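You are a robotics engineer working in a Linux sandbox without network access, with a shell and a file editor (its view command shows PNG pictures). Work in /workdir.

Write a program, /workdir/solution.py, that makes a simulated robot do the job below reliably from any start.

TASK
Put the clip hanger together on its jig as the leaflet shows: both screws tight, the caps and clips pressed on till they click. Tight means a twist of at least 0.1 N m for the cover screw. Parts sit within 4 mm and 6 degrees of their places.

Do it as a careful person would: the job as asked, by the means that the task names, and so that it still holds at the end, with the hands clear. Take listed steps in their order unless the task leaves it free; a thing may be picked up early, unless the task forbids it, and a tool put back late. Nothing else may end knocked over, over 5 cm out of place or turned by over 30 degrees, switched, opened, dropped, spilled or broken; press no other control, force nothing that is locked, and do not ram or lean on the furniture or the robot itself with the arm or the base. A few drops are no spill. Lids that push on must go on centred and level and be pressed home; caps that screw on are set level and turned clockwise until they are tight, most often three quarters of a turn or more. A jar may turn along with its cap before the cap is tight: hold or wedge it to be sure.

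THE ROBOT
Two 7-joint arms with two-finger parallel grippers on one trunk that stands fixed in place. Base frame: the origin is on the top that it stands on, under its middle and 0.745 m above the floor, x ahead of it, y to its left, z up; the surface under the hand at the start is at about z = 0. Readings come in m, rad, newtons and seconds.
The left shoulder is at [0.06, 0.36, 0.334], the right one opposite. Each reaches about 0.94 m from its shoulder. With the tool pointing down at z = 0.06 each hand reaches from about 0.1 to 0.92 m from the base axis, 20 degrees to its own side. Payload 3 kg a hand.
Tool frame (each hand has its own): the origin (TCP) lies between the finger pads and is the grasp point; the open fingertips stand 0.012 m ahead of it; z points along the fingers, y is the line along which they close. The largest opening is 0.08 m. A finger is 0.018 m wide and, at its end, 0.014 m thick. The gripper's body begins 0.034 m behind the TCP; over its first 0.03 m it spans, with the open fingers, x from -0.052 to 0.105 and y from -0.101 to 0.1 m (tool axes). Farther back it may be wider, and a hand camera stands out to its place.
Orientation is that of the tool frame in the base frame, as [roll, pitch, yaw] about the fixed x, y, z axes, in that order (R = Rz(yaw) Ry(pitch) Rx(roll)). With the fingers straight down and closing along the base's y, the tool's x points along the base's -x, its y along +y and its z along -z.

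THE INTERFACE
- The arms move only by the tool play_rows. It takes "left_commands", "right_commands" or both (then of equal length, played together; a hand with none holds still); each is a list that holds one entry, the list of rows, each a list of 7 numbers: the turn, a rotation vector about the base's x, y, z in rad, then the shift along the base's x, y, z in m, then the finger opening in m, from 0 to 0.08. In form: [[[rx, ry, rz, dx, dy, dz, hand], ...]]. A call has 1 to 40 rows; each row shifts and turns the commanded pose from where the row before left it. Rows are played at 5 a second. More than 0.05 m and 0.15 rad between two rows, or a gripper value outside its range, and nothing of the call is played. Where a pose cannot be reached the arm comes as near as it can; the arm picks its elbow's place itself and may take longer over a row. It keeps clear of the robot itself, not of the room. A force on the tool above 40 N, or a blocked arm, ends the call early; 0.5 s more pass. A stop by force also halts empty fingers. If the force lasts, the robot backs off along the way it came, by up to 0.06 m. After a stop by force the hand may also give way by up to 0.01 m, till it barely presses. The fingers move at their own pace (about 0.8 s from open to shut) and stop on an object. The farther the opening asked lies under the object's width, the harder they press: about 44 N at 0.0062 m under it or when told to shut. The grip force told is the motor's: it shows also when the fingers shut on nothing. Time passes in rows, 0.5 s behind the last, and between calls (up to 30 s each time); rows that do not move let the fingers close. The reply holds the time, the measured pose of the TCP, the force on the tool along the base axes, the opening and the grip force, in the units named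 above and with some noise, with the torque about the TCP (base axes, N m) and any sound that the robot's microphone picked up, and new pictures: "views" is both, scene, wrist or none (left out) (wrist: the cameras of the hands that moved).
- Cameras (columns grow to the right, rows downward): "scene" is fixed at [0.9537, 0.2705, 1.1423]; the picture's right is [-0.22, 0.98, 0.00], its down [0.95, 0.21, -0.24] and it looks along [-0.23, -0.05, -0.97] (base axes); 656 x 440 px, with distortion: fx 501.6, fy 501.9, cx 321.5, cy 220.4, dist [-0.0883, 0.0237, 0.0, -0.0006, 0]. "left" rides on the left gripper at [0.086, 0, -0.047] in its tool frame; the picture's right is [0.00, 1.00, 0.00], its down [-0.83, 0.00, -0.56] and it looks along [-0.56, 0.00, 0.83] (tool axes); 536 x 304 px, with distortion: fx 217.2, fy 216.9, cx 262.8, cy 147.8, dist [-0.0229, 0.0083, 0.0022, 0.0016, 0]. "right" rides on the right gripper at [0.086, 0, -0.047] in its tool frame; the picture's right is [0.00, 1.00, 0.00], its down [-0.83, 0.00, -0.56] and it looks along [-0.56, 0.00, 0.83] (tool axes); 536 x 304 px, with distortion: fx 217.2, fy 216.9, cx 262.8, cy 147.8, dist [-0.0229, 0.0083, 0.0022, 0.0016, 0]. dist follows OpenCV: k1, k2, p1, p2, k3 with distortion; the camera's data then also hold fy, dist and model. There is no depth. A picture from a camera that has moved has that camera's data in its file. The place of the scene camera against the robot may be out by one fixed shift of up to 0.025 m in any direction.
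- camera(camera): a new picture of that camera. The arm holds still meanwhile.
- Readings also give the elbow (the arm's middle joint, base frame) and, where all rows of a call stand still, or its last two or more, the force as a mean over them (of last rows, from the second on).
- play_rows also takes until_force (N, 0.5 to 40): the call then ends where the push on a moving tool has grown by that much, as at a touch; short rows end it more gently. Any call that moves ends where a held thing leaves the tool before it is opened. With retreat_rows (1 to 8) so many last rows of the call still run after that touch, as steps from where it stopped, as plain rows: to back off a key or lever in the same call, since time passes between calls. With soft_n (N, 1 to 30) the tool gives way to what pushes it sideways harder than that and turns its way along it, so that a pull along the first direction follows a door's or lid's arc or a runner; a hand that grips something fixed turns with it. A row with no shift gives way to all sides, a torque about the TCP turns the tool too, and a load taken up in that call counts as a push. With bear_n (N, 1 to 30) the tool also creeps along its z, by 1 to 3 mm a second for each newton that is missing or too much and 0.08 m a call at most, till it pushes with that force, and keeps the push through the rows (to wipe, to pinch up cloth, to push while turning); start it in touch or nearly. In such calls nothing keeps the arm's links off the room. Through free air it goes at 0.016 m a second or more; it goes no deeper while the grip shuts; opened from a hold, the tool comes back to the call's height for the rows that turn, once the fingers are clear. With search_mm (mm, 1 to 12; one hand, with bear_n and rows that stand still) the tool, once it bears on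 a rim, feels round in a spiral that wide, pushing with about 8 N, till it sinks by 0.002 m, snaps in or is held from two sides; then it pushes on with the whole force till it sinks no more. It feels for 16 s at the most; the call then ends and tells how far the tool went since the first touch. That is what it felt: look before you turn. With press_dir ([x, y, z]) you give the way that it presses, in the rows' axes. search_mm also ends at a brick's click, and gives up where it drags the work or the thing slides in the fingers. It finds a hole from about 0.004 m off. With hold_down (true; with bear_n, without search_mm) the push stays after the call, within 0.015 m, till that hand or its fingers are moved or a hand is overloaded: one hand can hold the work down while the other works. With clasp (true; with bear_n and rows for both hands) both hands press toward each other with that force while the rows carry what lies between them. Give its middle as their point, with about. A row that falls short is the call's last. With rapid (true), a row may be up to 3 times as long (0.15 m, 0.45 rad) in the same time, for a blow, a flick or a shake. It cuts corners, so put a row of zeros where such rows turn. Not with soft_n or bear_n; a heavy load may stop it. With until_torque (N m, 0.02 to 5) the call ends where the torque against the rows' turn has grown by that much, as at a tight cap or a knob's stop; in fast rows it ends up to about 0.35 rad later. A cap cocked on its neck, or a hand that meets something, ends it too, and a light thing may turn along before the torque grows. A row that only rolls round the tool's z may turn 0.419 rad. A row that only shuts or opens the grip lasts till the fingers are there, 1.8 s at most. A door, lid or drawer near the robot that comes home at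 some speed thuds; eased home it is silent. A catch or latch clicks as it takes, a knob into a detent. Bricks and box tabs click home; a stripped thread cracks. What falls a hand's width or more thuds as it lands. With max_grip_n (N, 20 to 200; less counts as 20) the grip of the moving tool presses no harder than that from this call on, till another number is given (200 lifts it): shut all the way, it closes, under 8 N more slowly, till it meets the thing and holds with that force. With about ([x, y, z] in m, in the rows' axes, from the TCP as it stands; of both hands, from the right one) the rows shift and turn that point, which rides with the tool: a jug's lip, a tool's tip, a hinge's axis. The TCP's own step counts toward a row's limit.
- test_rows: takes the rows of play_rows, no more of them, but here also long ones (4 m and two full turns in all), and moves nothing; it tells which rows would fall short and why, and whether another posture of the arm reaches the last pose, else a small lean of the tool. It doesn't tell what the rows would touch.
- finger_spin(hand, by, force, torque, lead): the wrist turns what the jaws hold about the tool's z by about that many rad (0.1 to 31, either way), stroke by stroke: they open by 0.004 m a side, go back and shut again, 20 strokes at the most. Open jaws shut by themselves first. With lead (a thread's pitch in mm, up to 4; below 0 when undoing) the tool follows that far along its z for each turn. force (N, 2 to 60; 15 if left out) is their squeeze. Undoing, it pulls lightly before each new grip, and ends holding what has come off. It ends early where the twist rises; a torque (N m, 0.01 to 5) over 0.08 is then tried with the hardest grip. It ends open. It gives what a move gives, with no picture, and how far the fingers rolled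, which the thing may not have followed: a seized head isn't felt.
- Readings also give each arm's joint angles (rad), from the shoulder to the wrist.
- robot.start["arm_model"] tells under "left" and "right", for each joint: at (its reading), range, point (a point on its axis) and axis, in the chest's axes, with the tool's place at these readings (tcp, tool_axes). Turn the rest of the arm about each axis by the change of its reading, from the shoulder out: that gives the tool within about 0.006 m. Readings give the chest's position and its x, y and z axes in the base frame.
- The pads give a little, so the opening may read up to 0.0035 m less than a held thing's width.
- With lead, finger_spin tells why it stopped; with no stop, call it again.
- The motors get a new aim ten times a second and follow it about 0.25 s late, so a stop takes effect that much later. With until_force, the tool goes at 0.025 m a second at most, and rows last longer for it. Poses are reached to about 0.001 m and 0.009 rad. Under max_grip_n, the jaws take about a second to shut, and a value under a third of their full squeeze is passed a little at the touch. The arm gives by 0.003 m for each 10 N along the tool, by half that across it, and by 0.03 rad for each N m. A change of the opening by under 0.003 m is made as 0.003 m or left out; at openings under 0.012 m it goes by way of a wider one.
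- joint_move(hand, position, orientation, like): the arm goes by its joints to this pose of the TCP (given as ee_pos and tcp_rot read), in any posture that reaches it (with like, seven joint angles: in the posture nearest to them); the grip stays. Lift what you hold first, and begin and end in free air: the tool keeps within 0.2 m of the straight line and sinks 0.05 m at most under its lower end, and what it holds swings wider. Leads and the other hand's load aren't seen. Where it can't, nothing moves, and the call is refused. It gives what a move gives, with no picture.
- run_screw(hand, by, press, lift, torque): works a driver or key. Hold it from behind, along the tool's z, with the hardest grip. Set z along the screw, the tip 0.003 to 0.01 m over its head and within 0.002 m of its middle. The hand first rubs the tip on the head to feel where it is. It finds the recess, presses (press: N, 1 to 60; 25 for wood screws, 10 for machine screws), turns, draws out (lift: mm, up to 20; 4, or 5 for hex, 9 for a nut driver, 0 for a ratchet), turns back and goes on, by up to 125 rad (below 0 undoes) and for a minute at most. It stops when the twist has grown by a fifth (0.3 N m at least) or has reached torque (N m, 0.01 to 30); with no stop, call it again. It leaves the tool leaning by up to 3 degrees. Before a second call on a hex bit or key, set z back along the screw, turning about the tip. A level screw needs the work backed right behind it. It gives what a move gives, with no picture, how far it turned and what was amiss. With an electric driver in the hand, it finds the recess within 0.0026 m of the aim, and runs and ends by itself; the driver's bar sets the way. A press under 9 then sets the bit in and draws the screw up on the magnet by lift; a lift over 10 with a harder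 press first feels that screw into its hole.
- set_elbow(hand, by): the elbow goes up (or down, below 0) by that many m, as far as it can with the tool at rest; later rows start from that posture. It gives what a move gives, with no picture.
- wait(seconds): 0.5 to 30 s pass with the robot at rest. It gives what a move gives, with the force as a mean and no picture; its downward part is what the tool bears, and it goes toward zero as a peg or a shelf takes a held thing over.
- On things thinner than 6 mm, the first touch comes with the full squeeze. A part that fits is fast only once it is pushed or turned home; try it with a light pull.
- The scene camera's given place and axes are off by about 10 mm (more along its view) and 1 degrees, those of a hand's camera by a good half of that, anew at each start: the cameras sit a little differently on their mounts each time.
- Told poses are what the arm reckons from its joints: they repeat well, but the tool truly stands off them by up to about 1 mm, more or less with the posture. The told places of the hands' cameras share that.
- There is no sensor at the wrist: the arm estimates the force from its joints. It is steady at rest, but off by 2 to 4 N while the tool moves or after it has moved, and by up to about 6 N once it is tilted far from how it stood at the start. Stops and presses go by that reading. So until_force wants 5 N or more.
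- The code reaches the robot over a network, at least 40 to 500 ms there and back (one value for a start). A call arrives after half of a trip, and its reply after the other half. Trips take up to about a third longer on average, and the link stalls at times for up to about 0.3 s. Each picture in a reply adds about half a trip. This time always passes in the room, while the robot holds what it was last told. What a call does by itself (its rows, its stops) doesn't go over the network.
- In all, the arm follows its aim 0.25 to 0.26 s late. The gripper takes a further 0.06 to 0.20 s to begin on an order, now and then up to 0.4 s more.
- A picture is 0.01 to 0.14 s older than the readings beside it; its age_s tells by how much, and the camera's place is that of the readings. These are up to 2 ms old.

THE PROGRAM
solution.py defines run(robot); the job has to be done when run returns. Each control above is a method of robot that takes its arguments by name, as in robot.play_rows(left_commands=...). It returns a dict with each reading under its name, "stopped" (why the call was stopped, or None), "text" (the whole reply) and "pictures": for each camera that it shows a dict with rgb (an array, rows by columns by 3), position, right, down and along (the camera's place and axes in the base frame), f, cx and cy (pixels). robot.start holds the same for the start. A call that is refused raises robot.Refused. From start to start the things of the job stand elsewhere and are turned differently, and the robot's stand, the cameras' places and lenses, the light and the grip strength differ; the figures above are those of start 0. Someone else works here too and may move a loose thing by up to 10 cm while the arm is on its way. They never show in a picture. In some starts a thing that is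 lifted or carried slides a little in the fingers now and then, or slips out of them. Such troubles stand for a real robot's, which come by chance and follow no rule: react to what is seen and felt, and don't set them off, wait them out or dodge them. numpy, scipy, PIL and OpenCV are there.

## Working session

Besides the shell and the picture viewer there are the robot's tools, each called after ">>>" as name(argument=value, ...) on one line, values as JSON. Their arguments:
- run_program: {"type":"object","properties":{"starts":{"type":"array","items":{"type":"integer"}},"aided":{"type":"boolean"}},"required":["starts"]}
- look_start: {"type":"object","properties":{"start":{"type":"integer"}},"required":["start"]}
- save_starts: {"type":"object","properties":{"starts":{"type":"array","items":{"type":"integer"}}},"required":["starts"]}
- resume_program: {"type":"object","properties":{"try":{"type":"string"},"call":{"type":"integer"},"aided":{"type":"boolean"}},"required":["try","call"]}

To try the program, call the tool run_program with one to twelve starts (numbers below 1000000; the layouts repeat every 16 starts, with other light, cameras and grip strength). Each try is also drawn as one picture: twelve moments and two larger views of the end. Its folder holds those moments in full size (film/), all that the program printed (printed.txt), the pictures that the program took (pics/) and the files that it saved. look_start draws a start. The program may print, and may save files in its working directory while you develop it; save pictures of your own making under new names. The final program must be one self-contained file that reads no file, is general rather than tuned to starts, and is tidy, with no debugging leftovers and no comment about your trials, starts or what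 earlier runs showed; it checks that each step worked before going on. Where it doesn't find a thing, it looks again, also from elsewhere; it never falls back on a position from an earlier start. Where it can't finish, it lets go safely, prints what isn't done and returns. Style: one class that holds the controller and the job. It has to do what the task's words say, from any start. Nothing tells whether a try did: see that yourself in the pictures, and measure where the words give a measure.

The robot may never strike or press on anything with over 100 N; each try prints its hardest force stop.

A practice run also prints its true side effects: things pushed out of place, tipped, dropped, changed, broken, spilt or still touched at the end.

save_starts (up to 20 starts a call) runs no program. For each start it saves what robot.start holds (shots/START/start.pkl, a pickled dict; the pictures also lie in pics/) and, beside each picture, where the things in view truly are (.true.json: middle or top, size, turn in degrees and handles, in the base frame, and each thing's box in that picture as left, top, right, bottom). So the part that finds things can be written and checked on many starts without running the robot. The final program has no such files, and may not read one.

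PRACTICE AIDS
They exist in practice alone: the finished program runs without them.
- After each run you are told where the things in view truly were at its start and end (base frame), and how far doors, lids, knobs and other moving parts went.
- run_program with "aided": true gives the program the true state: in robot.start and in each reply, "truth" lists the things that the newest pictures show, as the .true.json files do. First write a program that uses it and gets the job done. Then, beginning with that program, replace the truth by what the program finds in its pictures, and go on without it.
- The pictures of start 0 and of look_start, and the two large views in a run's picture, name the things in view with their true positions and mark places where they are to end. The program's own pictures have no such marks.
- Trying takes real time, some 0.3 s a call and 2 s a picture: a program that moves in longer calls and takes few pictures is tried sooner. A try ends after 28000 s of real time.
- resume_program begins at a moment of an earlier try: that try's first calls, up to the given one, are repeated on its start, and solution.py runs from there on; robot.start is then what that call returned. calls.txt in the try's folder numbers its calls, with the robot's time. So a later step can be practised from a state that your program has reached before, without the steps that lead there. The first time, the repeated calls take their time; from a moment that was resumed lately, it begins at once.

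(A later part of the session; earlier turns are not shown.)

View /workdir/v/a.png

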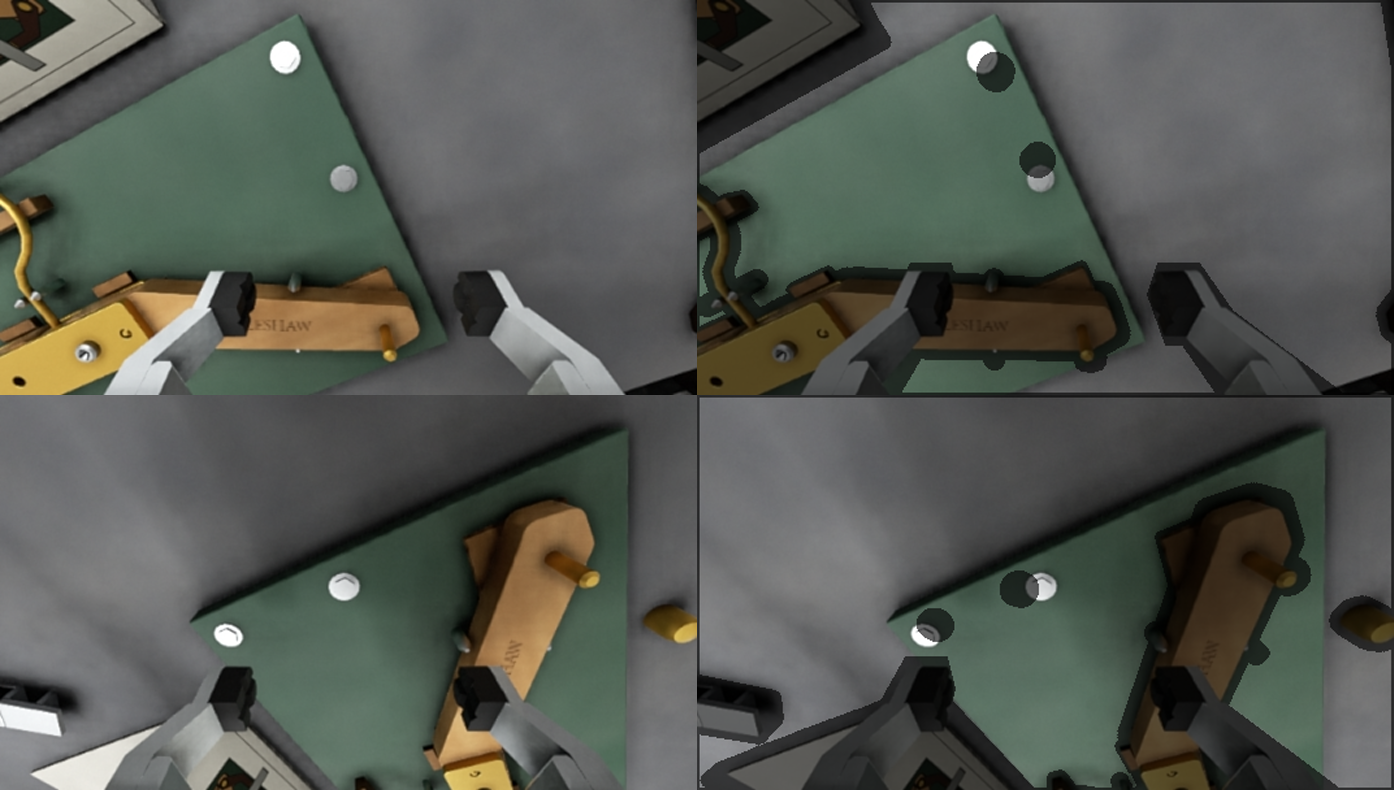

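```bash
cd /workdir; cat src/c_camera.py; sed -n 1,407p src/d_vision.py
```

```text
# ---------------------------------------------------------------- pictures

def project(view, points):
    """Pixels of points in the base frame; points behind the camera land far outside the picture."""
    local = (points - view.pose[:3, 3]) @ view.pose[:3, :3]
    depth = np.maximum(local[..., 2], 1.0)
    flat = local[..., :2] / depth[..., None]
    inner = flat / np.maximum(norm(flat, axis=-1, keepdims=True) / 1.5, 1)
    x, y = inner[..., 0], inner[..., 1]
    k1, k2, p1, p2, k3 = view.lens
    r = x * x + y * y
    scale = r * (k1 + r * (k2 + r * k3))
    bend = x * scale + 2 * p1 * x * y + p2 * (r + 2 * x * x), y * scale + p1 * (r + 2 * y * y) + 2 * p2 * x * y
    pixels = (flat + np.stack(bend, -1)) * view.matrix.diagonal()[:2] + view.matrix[:2, 2]
    return np.where(local[..., 2:] > 1.0, pixels, -1e4)


def shadow(view, prism):
    """The outline in the picture of that part of a convex body which lies in front of the camera."""
    depth = (prism - view.pose[:3, 3]) @ view.pose[:3, 2] - 5
    front, back = np.flatnonzero(depth > 0), np.flatnonzero(depth <= 0)
    cuts = [prism[a] + (prism[b] - prism[a]) * depth[a] / (depth[a] - depth[b]) for a in front for b in back]
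    if not len(front):
        return np.full((1, 1, 2), -999, np.int32)
    return cv2.convexHull(project(view, np.vstack([prism[front]] + cuts)).round().astype(np.int32))


def ground(view, pixels, z):
    """Where the rays through pixels meet the level plane at height z."""
    flat = cv2.undistortPoints(np.asarray(pixels, float).reshape(-1, 1, 2), view.matrix, view.lens)[:, 0]
    rays = np.c_[flat, np.ones(len(flat))] @ view.pose[:3, :3].T
    return view.pose[:3, 3] + rays * ((z - view.pose[2, 3]) / np.minimum(rays[:, 2:], -1e-3))


def sample(image, pixels, smooth=cv2.INTER_LINEAR):
    """The image's values at an array of pixels of any shape; zero outside the image."""
    pixels = np.asarray(pixels, np.float32)
    values = cv2.remap(image, pixels.reshape(-1, pixels.shape[-2], 2), None, smooth)
    return values.reshape(pixels.shape[:-1] + image.shape[2:])


def ramp(values, low, high):
    return np.clip((values - low) / (high - low), 0, 1)


RED = np.float32([1, 0, 0])
YELLOW = np.float32([0.7, 0.7, -1.4])
TINTS = {"bar": np.float32([2, -2, 0])}


def colours(rgb, cast):
    """Maps from 0 to 1 of the work's colours in a picture with this colour cast."""
    rgb = cv2.GaussianBlur(rgb, (0, 0), 0.7) + 4
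    warm = np.log(rgb[..., 0] / rgb[..., 1]) - cast[0]
    yellow = np.log(rgb[..., 1] / rgb[..., 2]) - cast[1]
    light = rgb.mean(2)
    warm = np.maximum(warm, 0.19 * ramp(rgb[..., 0], 240, 255) * ramp(yellow, 0.15, 0.3) - (rgb[..., 0] < 240))
    brass = ramp(yellow - 2 * warm + ramp(rgb[..., 1], 220, 245), 0.12, 0.26) * ramp(warm, -0.1, -0.04)
    brass *= ramp(yellow, 0.2, 0.35) * ramp(light, 25, 40)
    brown = ramp(1.2 * warm - yellow, -0.06, 0.03)
    wood = np.float32(ramp(warm, 0.04, 0.11) * ramp(yellow, 0.14, 0.26) * ramp(light, 25, 45) * (1 - brown))
    maps = {"green": ramp(-warm, 0.08, 0.16) * ramp(yellow, 0.03, 0.1) * ramp(light, 15, 25),
            "wood": wood * (1 - brass),
            "brass": brass,
            "wire": cv2.morphologyEx(wood, cv2.MORPH_TOPHAT, np.ones((7, 7))),
            "brown": brown * ramp(warm, 0.1, 0.22) * ramp(-warm, -0.8, -0.65),
            "red": ramp(warm - yellow, 0.3, 0.45) * ramp(light, 15, 25),
            "print": ramp(-warm, 0.0, 0.06) * ramp(yellow, 0.04, 0.1),
            "grey": ramp(-np.hypot(warm, yellow), -0.16, -0.08)}
    return {name: np.float32(image) for name, image in maps.items()}


def cast_of(rgb):
    """The colour cast of a picture, from its greyest pixels."""
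    rgb = cv2.blur(rgb, (3, 3)).reshape(-1, 3) + 4
    chroma = -np.diff(np.log(rgb[(rgb.mean(1) > 55) & (rgb.mean(1) < 200)]))
    cast = np.zeros(2)
    for reach in (0.22, 0.12, 0.06):
        cast = np.median(chroma[norm(chroma - cast, axis=1) < reach], axis=0)
    return cast


def masked(view, things, margin):
    """The view without the pixels that show these things, or lie within about margin mm of them."""
    clear = view.clear.copy()
    for thing in things:
        distance = norm(apply(thing.pose, thing.model.middle) - view.pose[:3, 3])
        grown = min(int(2 * margin * view.matrix[0, 0] / distance), 60)
        for prism in thing.model.prisms:
            hull = shadow(view, apply(thing.pose, prism))
            cv2.fillConvexPoly(clear, hull, 0)
            cv2.polylines(clear, [hull], True, 0, grown + 1)
    return SimpleNamespace(**{**vars(view), "clear": clear})


def plane(centre, reach, cell, z):
    """A square grid of points on the level plane at height z; x grows with the column and y with the row."""
    steps = np.arange(-reach, reach + cell, cell)
    return np.stack(np.broadcast_arrays(centre[0] + steps[None], centre[1] + steps[:, None], z), -1)


def match(flat, template, grid, yaws):
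    """Slides and turns a template over a map on a grid; returns the best score and its pose."""
    middle = (len(template) - 1) / 2
    trials = []
    for yaw in yaws:
        turned = cv2.warpAffine(template, cv2.getRotationMatrix2D((middle, middle), -yaw, 1), template.shape)
        _, score, _, (column, row) = cv2.minMaxLoc(cv2.filter2D(flat, -1, turned, borderType=cv2.BORDER_CONSTANT))
        trials.append((score, frame(*grid[row, column, :2], 0, yaw)))
    return best_of(trials)


def stencil(outlines, cell, band=6.0, slack=2.0):
    """A template that is positive inside the outlines and negative in a band around them; a perfect fit gives 1."""
    fine = cell / 3
    half = 3 * int((max(norm(outline, axis=1).max() for outline in outlines) + slack + band) / cell + 2) + 1
    inside = np.zeros((2 * half + 1,) * 2, np.uint8)
    for outline in outlines:
        cv2.fillPoly(inside, [np.round((np.array(outline) / fine + half) * 16).astype(np.int32)], 1, shift=4)
    away = ndimage.distance_transform_edt(1 - inside) * fine
    around = (away > slack) & (away <= slack + band)
    weights = np.float32(0.5 * inside / inside.sum() - 0.5 * around / around.sum())
    return 9 * cv2.resize(weights, None, fx=1 / 3, fy=1 / 3, interpolation=cv2.INTER_AREA)


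def evidence(view, kind):
    return np.minimum(sum(view.maps[colour] for colour in MODELS[kind].colours), 1)


def mosaic(views, images, grid):
    """The images laid out on the grid; where they overlap, the one that looks straight down counts most."""
    total, weights = 0, 1e-9
    for view, image in zip(views, images):
        pixels = project(view, grid)
        steepness = (view.pose[2, 3] / norm(grid - view.pose[:3, 3], axis=2)) ** 8
        weight = np.float32(steepness * (sample(view.clear, pixels) > 0.99))
        total, weights = total + weight * sample(image, pixels), weights + weight
    return np.float32(total / weights)


def gradient(image):
    return np.dstack([cv2.Scharr(np.float32(image), -1, *axis) / 32 for axis in ((1, 0), (0, 1))])


def slopes(rgb, clear):
    """The direction in which a picture gets darker, fading out where it is nearly even."""
    field = -gradient(cv2.GaussianBlur(np.log(rgb[..., 2] + rgb[..., 0] + 20), (0, 0), 0.9))
    return np.float32(field / np.hypot(norm(field, axis=2), 0.04)[..., None] * clear[..., None])


def spot_colour(views, kind, centre, reach, floor, cell, yaws=None):
    """The likeliest pose of a part that lies at the height floor, by its colour, after its score."""
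    part = MODELS[kind]
    images = [2 * evidence(view, kind) - 1 for view in views]
    grid = plane(centre, reach + part.size / 2, cell, floor)
    flat = np.minimum(*(mosaic(views, images, grid + (0, 0, z)) for z in part.levels))
    template = stencil([np.array(outline) - part.middle[:2] for outline in part.face], cell)
    if yaws is None:
        yaws = np.linspace(0, part.turn, int(part.turn * part.size / cell / 200) + 1, endpoint=False)
    score, pose = match(flat, template, grid, yaws)
    return score, pose @ shift(*-part.middle[:2], floor)


def spot_clip(view, centre, reach, floor):
    """The likeliest pose of a clip, by how much darker it gets all round its grey top, after its score."""
    part, cell = MODELS["clip"], 1.25
    grid = plane(centre, reach + part.size / 2, cell, floor + part.levels[1])
    pixels = project(view, grid)
    grey = cv2.dilate(sample(view.maps["grey"], pixels), np.ones((3, 3)))
    seen = cv2.erode(np.float32(sample(view.clear, pixels) > 0.99), np.ones((5, 5)))
    field = slopes(np.abs(sample(view.rgb, pixels)), seen * grey)
    outflow = gradient(field[..., 0])[..., 0] + gradient(field[..., 1])[..., 1]
    outline = np.array(part.face[0]) - part.middle[:2]
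    inside = np.maximum(stencil([outline], cell), 0)
    template = inside / inside.max() * cell / cv2.arcLength(np.float32(outline), True)
    score, pose = match(outflow, template, grid, range(0, 180, 5))
    return score, pose @ shift(*-part.middle[:2], floor)


def spot_screw(view, centre, reach, floor):
    """The likeliest place of a screw, as a small grey speck on a bright ground, after its score."""
    grid = plane(centre, reach + 20, 1.0, floor + 6)
    pixels = project(view, grid)
    seen = np.float32(sample(view.clear, pixels) > 0.99)
    rgb, grey = sample(view.rgb, pixels), cv2.dilate(sample(view.maps["grey"], pixels), np.ones((5, 5)))
    bright = max(np.percentile(view.rgb[..., 2], 75), 50)
    field = gradient(cv2.GaussianBlur(rgb[..., 2] / bright, (0, 0), 1.0))
    x, y = np.moveaxis(field, 2, 0) * cv2.erode(seen, np.ones((7, 7))) * grey
    a, b, c = (cv2.GaussianBlur(product, (0, 0), 4.0) for product in (x * x, x * y, y * y))
    strength = np.sqrt(np.maximum((a + c) / 2 - np.hypot((a - c) / 2, b), 0))
    lit = cv2.blur((rgb.max(2) > 0.45 * bright) * seen, (41, 41)) / np.maximum(cv2.blur(seen, (41, 41)), 0.1)
    _, score, _, (column, row) = cv2.minMaxLoc(strength * ramp(lit, 0.45, 0.6))
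    return 10 * score, shift(*grid[row, column, :2], floor) @ LYING


def silhouette(view, part, pose):
    """Edge samples, in the part's frame, along its outline as the camera sees it."""
    eye = apply(inv(pose), view.pose[:3, 3])
    hulls, samples = [], []
    for prism in part.prisms:
        pixels = np.float32(project(view, apply(pose, prism)))
        ring = cv2.convexHull(pixels, returnPoints=False).ravel()
        hulls.append(pixels[ring])
        for a, b in zip(ring, np.roll(ring, -1)):
            tangent = unit(prism[b] - prism[a])
            normal = unit(np.cross(tangent, prism[a] - eye))
            normal *= np.sign(normal @ (prism[a] - prism.mean(0)))
            count = min(round(norm(pixels[b] - pixels[a]) / 4 + 0.2), 40)
            samples += [[*(prism[a] + (k + 0.5) / count * (prism[b] - prism[a])), *normal, *tangent] for k in range(count)]
    samples = np.array(samples).reshape(-1, 9)
    beside = project(view, apply(pose, samples[:, :3] + 0.8 * samples[:, 3:6]))
    return samples[[all(cv2.pointPolygonTest(hull, tuple(pixel), False) < 0 for hull in hulls) for pixel in beside]]


def flanks(view, part, pose):
    """Edge samples, in the part's frame, along both sides of its rods as the camera sees them."""
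    eye = apply(inv(pose), view.pose[:3, 3])
    samples = []
    for a, b, radius in part.rods:
        along = unit(np.subtract(b, a))
        for point in np.linspace(a, b, max(int(norm(np.subtract(b, a)) / 4), 2) + 2)[1:-1]:
            normal = unit(np.cross(along, point - eye))
            samples += [[*(point + side * radius * normal), *(side * normal), *along] for side in (-1, 1)]
    return np.array(samples)


def layers_of(view, kind, pose):
    """What fit needs to find a part in a view."""
    part = MODELS[kind]
    layers = [(view, view.rgb @ TINTS.get(kind, RED), part.edges)]
    return layers + [(view, view.rgb @ YELLOW, flanks(view, part, pose))] if part.rods else layers


def traced(view, edges, pose):
    """The pixels of edge samples, with the directions along the edge and outward across it."""
    pixels, ahead, outside = (project(view, apply(pose, edges[:, :3] + step))
                              for step in (0, 0.2 * edges[:, 6:], 0.2 * edges[:, 3:6]))
    along = unit(ahead - pixels)
    across = along[:, ::-1] * [1, -1]
    return pixels, along, across * np.sign(((outside - pixels) * across).sum(1))[:, None]


def search(views, edges, poses, reach, step):
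    """Tries the poses at level shifts up to reach; returns the one whose edges show best."""
    offsets = plane((0, 0), reach, step, 0).reshape(-1, 3)
    fields = [slopes(view.rgb, view.clear) for view in views]
    trials = []
    for pose in poses:
        scores = np.zeros(len(offsets))
        for view, field in zip(views, fields):
            pixels = project(view, apply(pose, edges[:, :3]) + offsets[:, None])
            scores += (sample(field, pixels) * traced(view, edges, pose)[2]).sum((1, 2))
        trials.append((scores.max(), shift(*offsets[scores.argmax()]) @ pose))
    return best_of(trials)[1]


def find_edges(view, image, edges, pose, reach):
    """Seeks each edge sample, bright inside and dark outside, within reach pixels along its normal.

    Returns the pixels found, the normals in the picture, the contrast and whether the sample is in sight.
    """
    pixels, along, across = traced(view, edges, pose)
    steps = np.arange(-reach - 0.75, reach + 0.76, 0.25)
    line = pixels[:, None] + steps[:, None] * across[:, None]
    profile = sum(sample(image, line + side * along[:, None], cv2.INTER_CUBIC) for side in (-0.7, 0, 0.7)) / 3
    fall = profile[:, :-4] - profile[:, 4:]
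    peaks = np.where((fall[:, 1:-1] >= fall[:, :-2]) & (fall[:, 1:-1] >= fall[:, 2:]), fall[:, 1:-1], 0)
    index = (peaks * (1 - 0.4 * (steps[3:-3] / reach) ** 2)).argmax(1)
    rows = np.arange(len(edges))
    before, top, after = (fall[rows, index + k] for k in range(3))
    offset = steps[3:-3][index] + np.clip(0.125 * (before - after) / np.minimum(before - 2 * top + after, -1e-6),
                                          -0.25, 0.25)
    seen = sample(view.clear, line).min(1) > 0.99
    return pixels + offset[:, None] * across, across, peaks[rows, index] * seen, seen


def misfit(view, edges, pose, found):
    """How many pixels each edge that was found lies from where the pose puts it."""
    pixels, across, contrast, _ = found
    return ((project(view, apply(pose, edges[:, :3])) - pixels) * across).sum(1)[contrast > 4]


def fit(layers, pose, spread, reaches):
    """Refines a pose by edges; layers holds triples of a view, an image of it and the edge samples to seek there.

    spread tells how far each of the pose's six numbers may be off, along the thing's own axes.
    Returns the pose and the share of the edges in sight that agree with it.
    """
    spread = np.array(spread, float)
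    x = np.zeros(6)
    for reach in reaches:
        found = [find_edges(view, image, edges, pose @ nudge(np.eye(4), x), reach) for view, image, edges in layers]

        def residuals(x):
            trial = pose @ nudge(np.eye(4), x)
            return np.concatenate([misfit(view, edges, trial, each) for (view, _, edges), each in zip(layers, found)]
                                  + [x / spread])

        x = least_squares(residuals, x, loss="cauchy", f_scale=0.25 * max(reach, 2), x_scale=spread, max_nfev=10).x
    errors = np.abs(residuals(x)[:-6])
    return pose @ nudge(np.eye(4), x), ramp(-errors, -1.3, -0.3).sum() / max(sum(seen.sum() for *_, seen in found), 8)


def calibrate(views, guesses, rough):
    """Fits the camera's error on its mount and the jig's place to pictures of the jig's blocks."""
    edges = MODELS["jig"].edges
    spread = np.array([6, 6, 10, 1, 1, 1, 20, 20, 5.0])
    found = []
    for view, guess in zip(views, guesses):
        own, _ = fit([(view, view.rgb @ RED, edges)], guess, (30, 30, 10, 3, 3, 5), (5, 3, 2, 1.5))
        found.append(find_edges(view, view.rgb @ RED, edges, own, 1.5))

    def jig_at(x):
        return rough @ frame(x[6], x[7], 0, x[8])

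    def residuals(x):
        for view in views:
            view.pose = view.told @ nudge(np.eye(4), x[:6])
        return np.concatenate([misfit(view, edges, jig_at(x), each) for view, each in zip(views, found)]
                              + [0.5 * x / spread])

    x = np.zeros(9)
    for loss in ("linear", "soft_l1"):
        x = least_squares(residuals, x, loss=loss, f_scale=0.3, x_scale=spread).x
    return nudge(np.eye(4), x[:6]), jig_at(x), np.median(np.abs(residuals(x)))


def find_leaflet(views, jig):
    """Finds the leaflet on its stand, somewhere behind the jig, by the green panels on its paper."""
    spots = np.array([(u, v) for u in range(-203, 204, 14) for v in range(4, 270, 12)], float)
    inside = np.any([[cv2.pointPolygonTest(np.float32(panel), tuple(spot), False) > 0 for spot in spots]
                     for panel in PANELS], axis=0)
    weights = np.where(inside, 1 / inside.sum(), -1 / (~inside).sum())
    face = np.c_[spots[:, 0], spots[:, 1] * 0.5, 6 + spots[:, 1] * 0.866]
    maps = [cv2.GaussianBlur(view.maps["print"] * view.clear, (0, 0), 1.5) for view in views]
    best = jig @ shift(0, 270)
    for reach, step, turn in ((360, 12, 6), (18, 4, 1.5), (6, 2, 0.5)):
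        steps = np.arange(-reach, reach + 1, step)
        offsets = np.array([(x, y, 0) for x in steps for y in steps if abs(y) < 200], float)
        trials = []
        for yaw in turn * np.arange(-6, 7):
            points = apply(best, offsets[:, None] + apply(spin(z=yaw), face))
            scores = sum(sample(image, project(view, points)) @ weights for view, image in zip(views, maps))
            trials.append((scores.max(), best @ frame(*offsets[scores.argmax()], yaw)))
        score, best = best_of(trials)
    return score, best


def spot(views, kind, centre, reach, floor):
    """The likeliest pose of a part within reach of the centre, after its score."""
    if MODELS[kind].colours:
        cell = np.clip(reach / 200, 1.0, 3.0) if MODELS[kind].size < 200 else 2.0 + (reach > 200)
        return spot_colour(views, kind, centre, reach, floor, cell)
    finder = spot_clip if kind == "clip" else spot_screw
    return best_of([finder(view, *((centre, reach) if reach < 330 else (view.pose[:2, 3], 330)), floor)
                    for view in views])


def refine(views, kind, pose, spread):
    """A part's exact pose from a rough one, and the share of its edges that agree with it."""
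    part = MODELS[kind]
    share = 0
    if part.colours:
        images = [100 * cv2.GaussianBlur(evidence(view, kind), (0, 0), 0.8) for view in views]
        for reaches in ((9, 6), (4, 2)):
            pose, share = fit([(view, image, silhouette(view, part, pose)) for view, image in zip(views, images)],
                              pose, spread, reaches)
    if part.edges is not None:
        pose, share = fit([layer for view in views for layer in layers_of(view, kind, pose)], pose, spread, (4, 2.5, 1.5))
    return pose, share


def detail(image):
    return cv2.GaussianBlur(image, (0, 0), 1.6) - cv2.GaussianBlur(image, (0, 0), 4.6)


def screw_likeness(flat, ray, pose):
    """How much each place of a map, half a mm to a cell, looks like a bright screw in its own dark shade."""
    half = 32

    def drawn(prisms):
        mask = np.zeros((2 * half + 1,) * 2, np.uint8)
        for points in (apply(pose, prism) for prism in prisms):
            outline = points[:, :2] - (points[:, 2:] - LYING_AXIS) * ray[:2] / ray[2]
            cv2.fillConvexPoly(mask, cv2.convexHull(np.int32(16 * (2 * outline + half))), 1, shift=4)
        return mask

    body = drawn(MODELS["screw"].prisms)
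    recess = drawn([[(x, y, 15) for x, y in disc(0, 0, 9)]] if ray @ pose[:3, 2] < 0 else [])
    window = np.float32(cv2.distanceTransform(1 - body, cv2.DIST_L2, 5) < 8)
    template = detail(np.float32(ramp(cv2.distanceTransform(body, cv2.DIST_L2, 5), 0.6, 4.2) * (1 - recess / 2))) * window
    energy = cv2.matchTemplate(flat * flat, window, cv2.TM_CCORR) + 0.05 * window.sum()
    return cv2.matchTemplate(flat, template / norm(template), cv2.TM_CCORR) / np.sqrt(energy)


def refine_screw(views, middle, floor, rest):
    """The pose of a screw that rests so near the middle, after how well it matches."""
    grid = plane(middle, 25, 0.5, floor + LYING_AXIS + 1.6)
    rays = [np.r_[middle[:2], floor + LYING_AXIS] - view.pose[:3, 3] for view in views]
    flats = []
    for view in views:
        pixels = project(view, grid)
        flat = detail(np.log(sample(view.rgb, pixels, cv2.INTER_CUBIC).mean(2).clip(0) + 20)) * sample(view.clear, pixels)
        flats.append(flat / np.hypot(flat, 0.08))
    yaw = 0
    for changes in (range(0, 360, 12), range(-9, 10, 3)):
        trials = []
        for change in changes:
            pose = spin(z=yaw + change) @ rest
            likeness = np.mean([screw_likeness(flat, ray, pose) for flat, ray in zip(flats, rays)], axis=0)
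            _, score, _, (column, row) = cv2.minMaxLoc(likeness)
            trials.append((score, grid[row + 32, column + 32, :2], yaw + change))
        score, place, yaw = best_of(trials)
    return score, frame(*place, floor, yaw) @ rest


def patch(view, pose, points):
    """The picture's brightness at points in a thing's frame, and whether nearly all of them are in sight."""
    pixels = project(view, apply(pose, points))
    return sample(view.rgb, pixels, cv2.INTER_CUBIC).mean(-1).clip(0) + 5, sample(view.clear, pixels).mean() > 0.9


def darkness(views, pose):
    """How dark a brass plate is where the cover has its outer holes and the yoke has pins, from 0 to 1."""
    trials = [(-np.inf, 0)]
    for view in views:
        patches = [patch(view, pose, plane((x, 0), 7, 0.5, 4)) for x in (-46, 46)]
        if all(seen for _, seen in patches):
            trials.append((-norm(view.pose[:3, 3] - pose[:3, 3]),
                           1 - np.mean([np.percentile(light, 3) / np.median(light) for light, _ in patches])))
    return best_of(trials)[1]


def jaw_sign(view, pose):
    """Above zero if a clip has its jaw where its pose puts it, below zero if at the other end.

    The jaw's half is the shorter one, and from the side it shows a dark band over a bright line.
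    """
    eye = apply(inv(pose), view.pose[:3, 3])
    rises = []
    for low in (-37, -5):
        light, seen = patch(view, pose, np.array([[(np.sign(eye[0]) * 12, low + y, z) for y in range(23)]
                                                  for z in np.arange(12, 0, -0.5)]))
        profile = np.log(np.median(light, axis=1))
        rises.append((profile - np.minimum.accumulate(profile)).max() if seen else np.nan)
    offsets = np.linspace(-3, 3, 61)
    light, seen = patch(view, pose, np.array([[(x, y - 10, 14) for x in range(-8, 9)] for y in offsets]))
    groove = offsets[ndimage.gaussian_filter1d(light.mean(1), 4).argmin()] * seen
    aside = abs(eye[0]) > 12 + eye[2] / 5
    return aside * np.nan_to_num(rises[0] - rises[1]) - 0.5 * groove * (abs(groove) < 2.5)
```

```bash
cd /workdir && wc -l src/*.py && grep -n "BOLTS" src/*.py
```

```text
  133 src/a_geometry.py
  179 src/b_models.py
   45 src/c_camera.py
  407 src/d_vision.py
  187 src/e_robot.py
  130 src/f_plan.py
  146 src/g_survey.py
  258 src/h_pick.py
  237 src/i_fit.py
   93 src/j_job.py
 1815 total
src/b_models.py:125:BOLTS = [(side * 183, y) for side in (-1, 1) for y in (77, 30)]
src/b_models.py:127:            + [(disc(x, y, 14), PLATE_TOP, 14) for x, y in BOLTS])
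```

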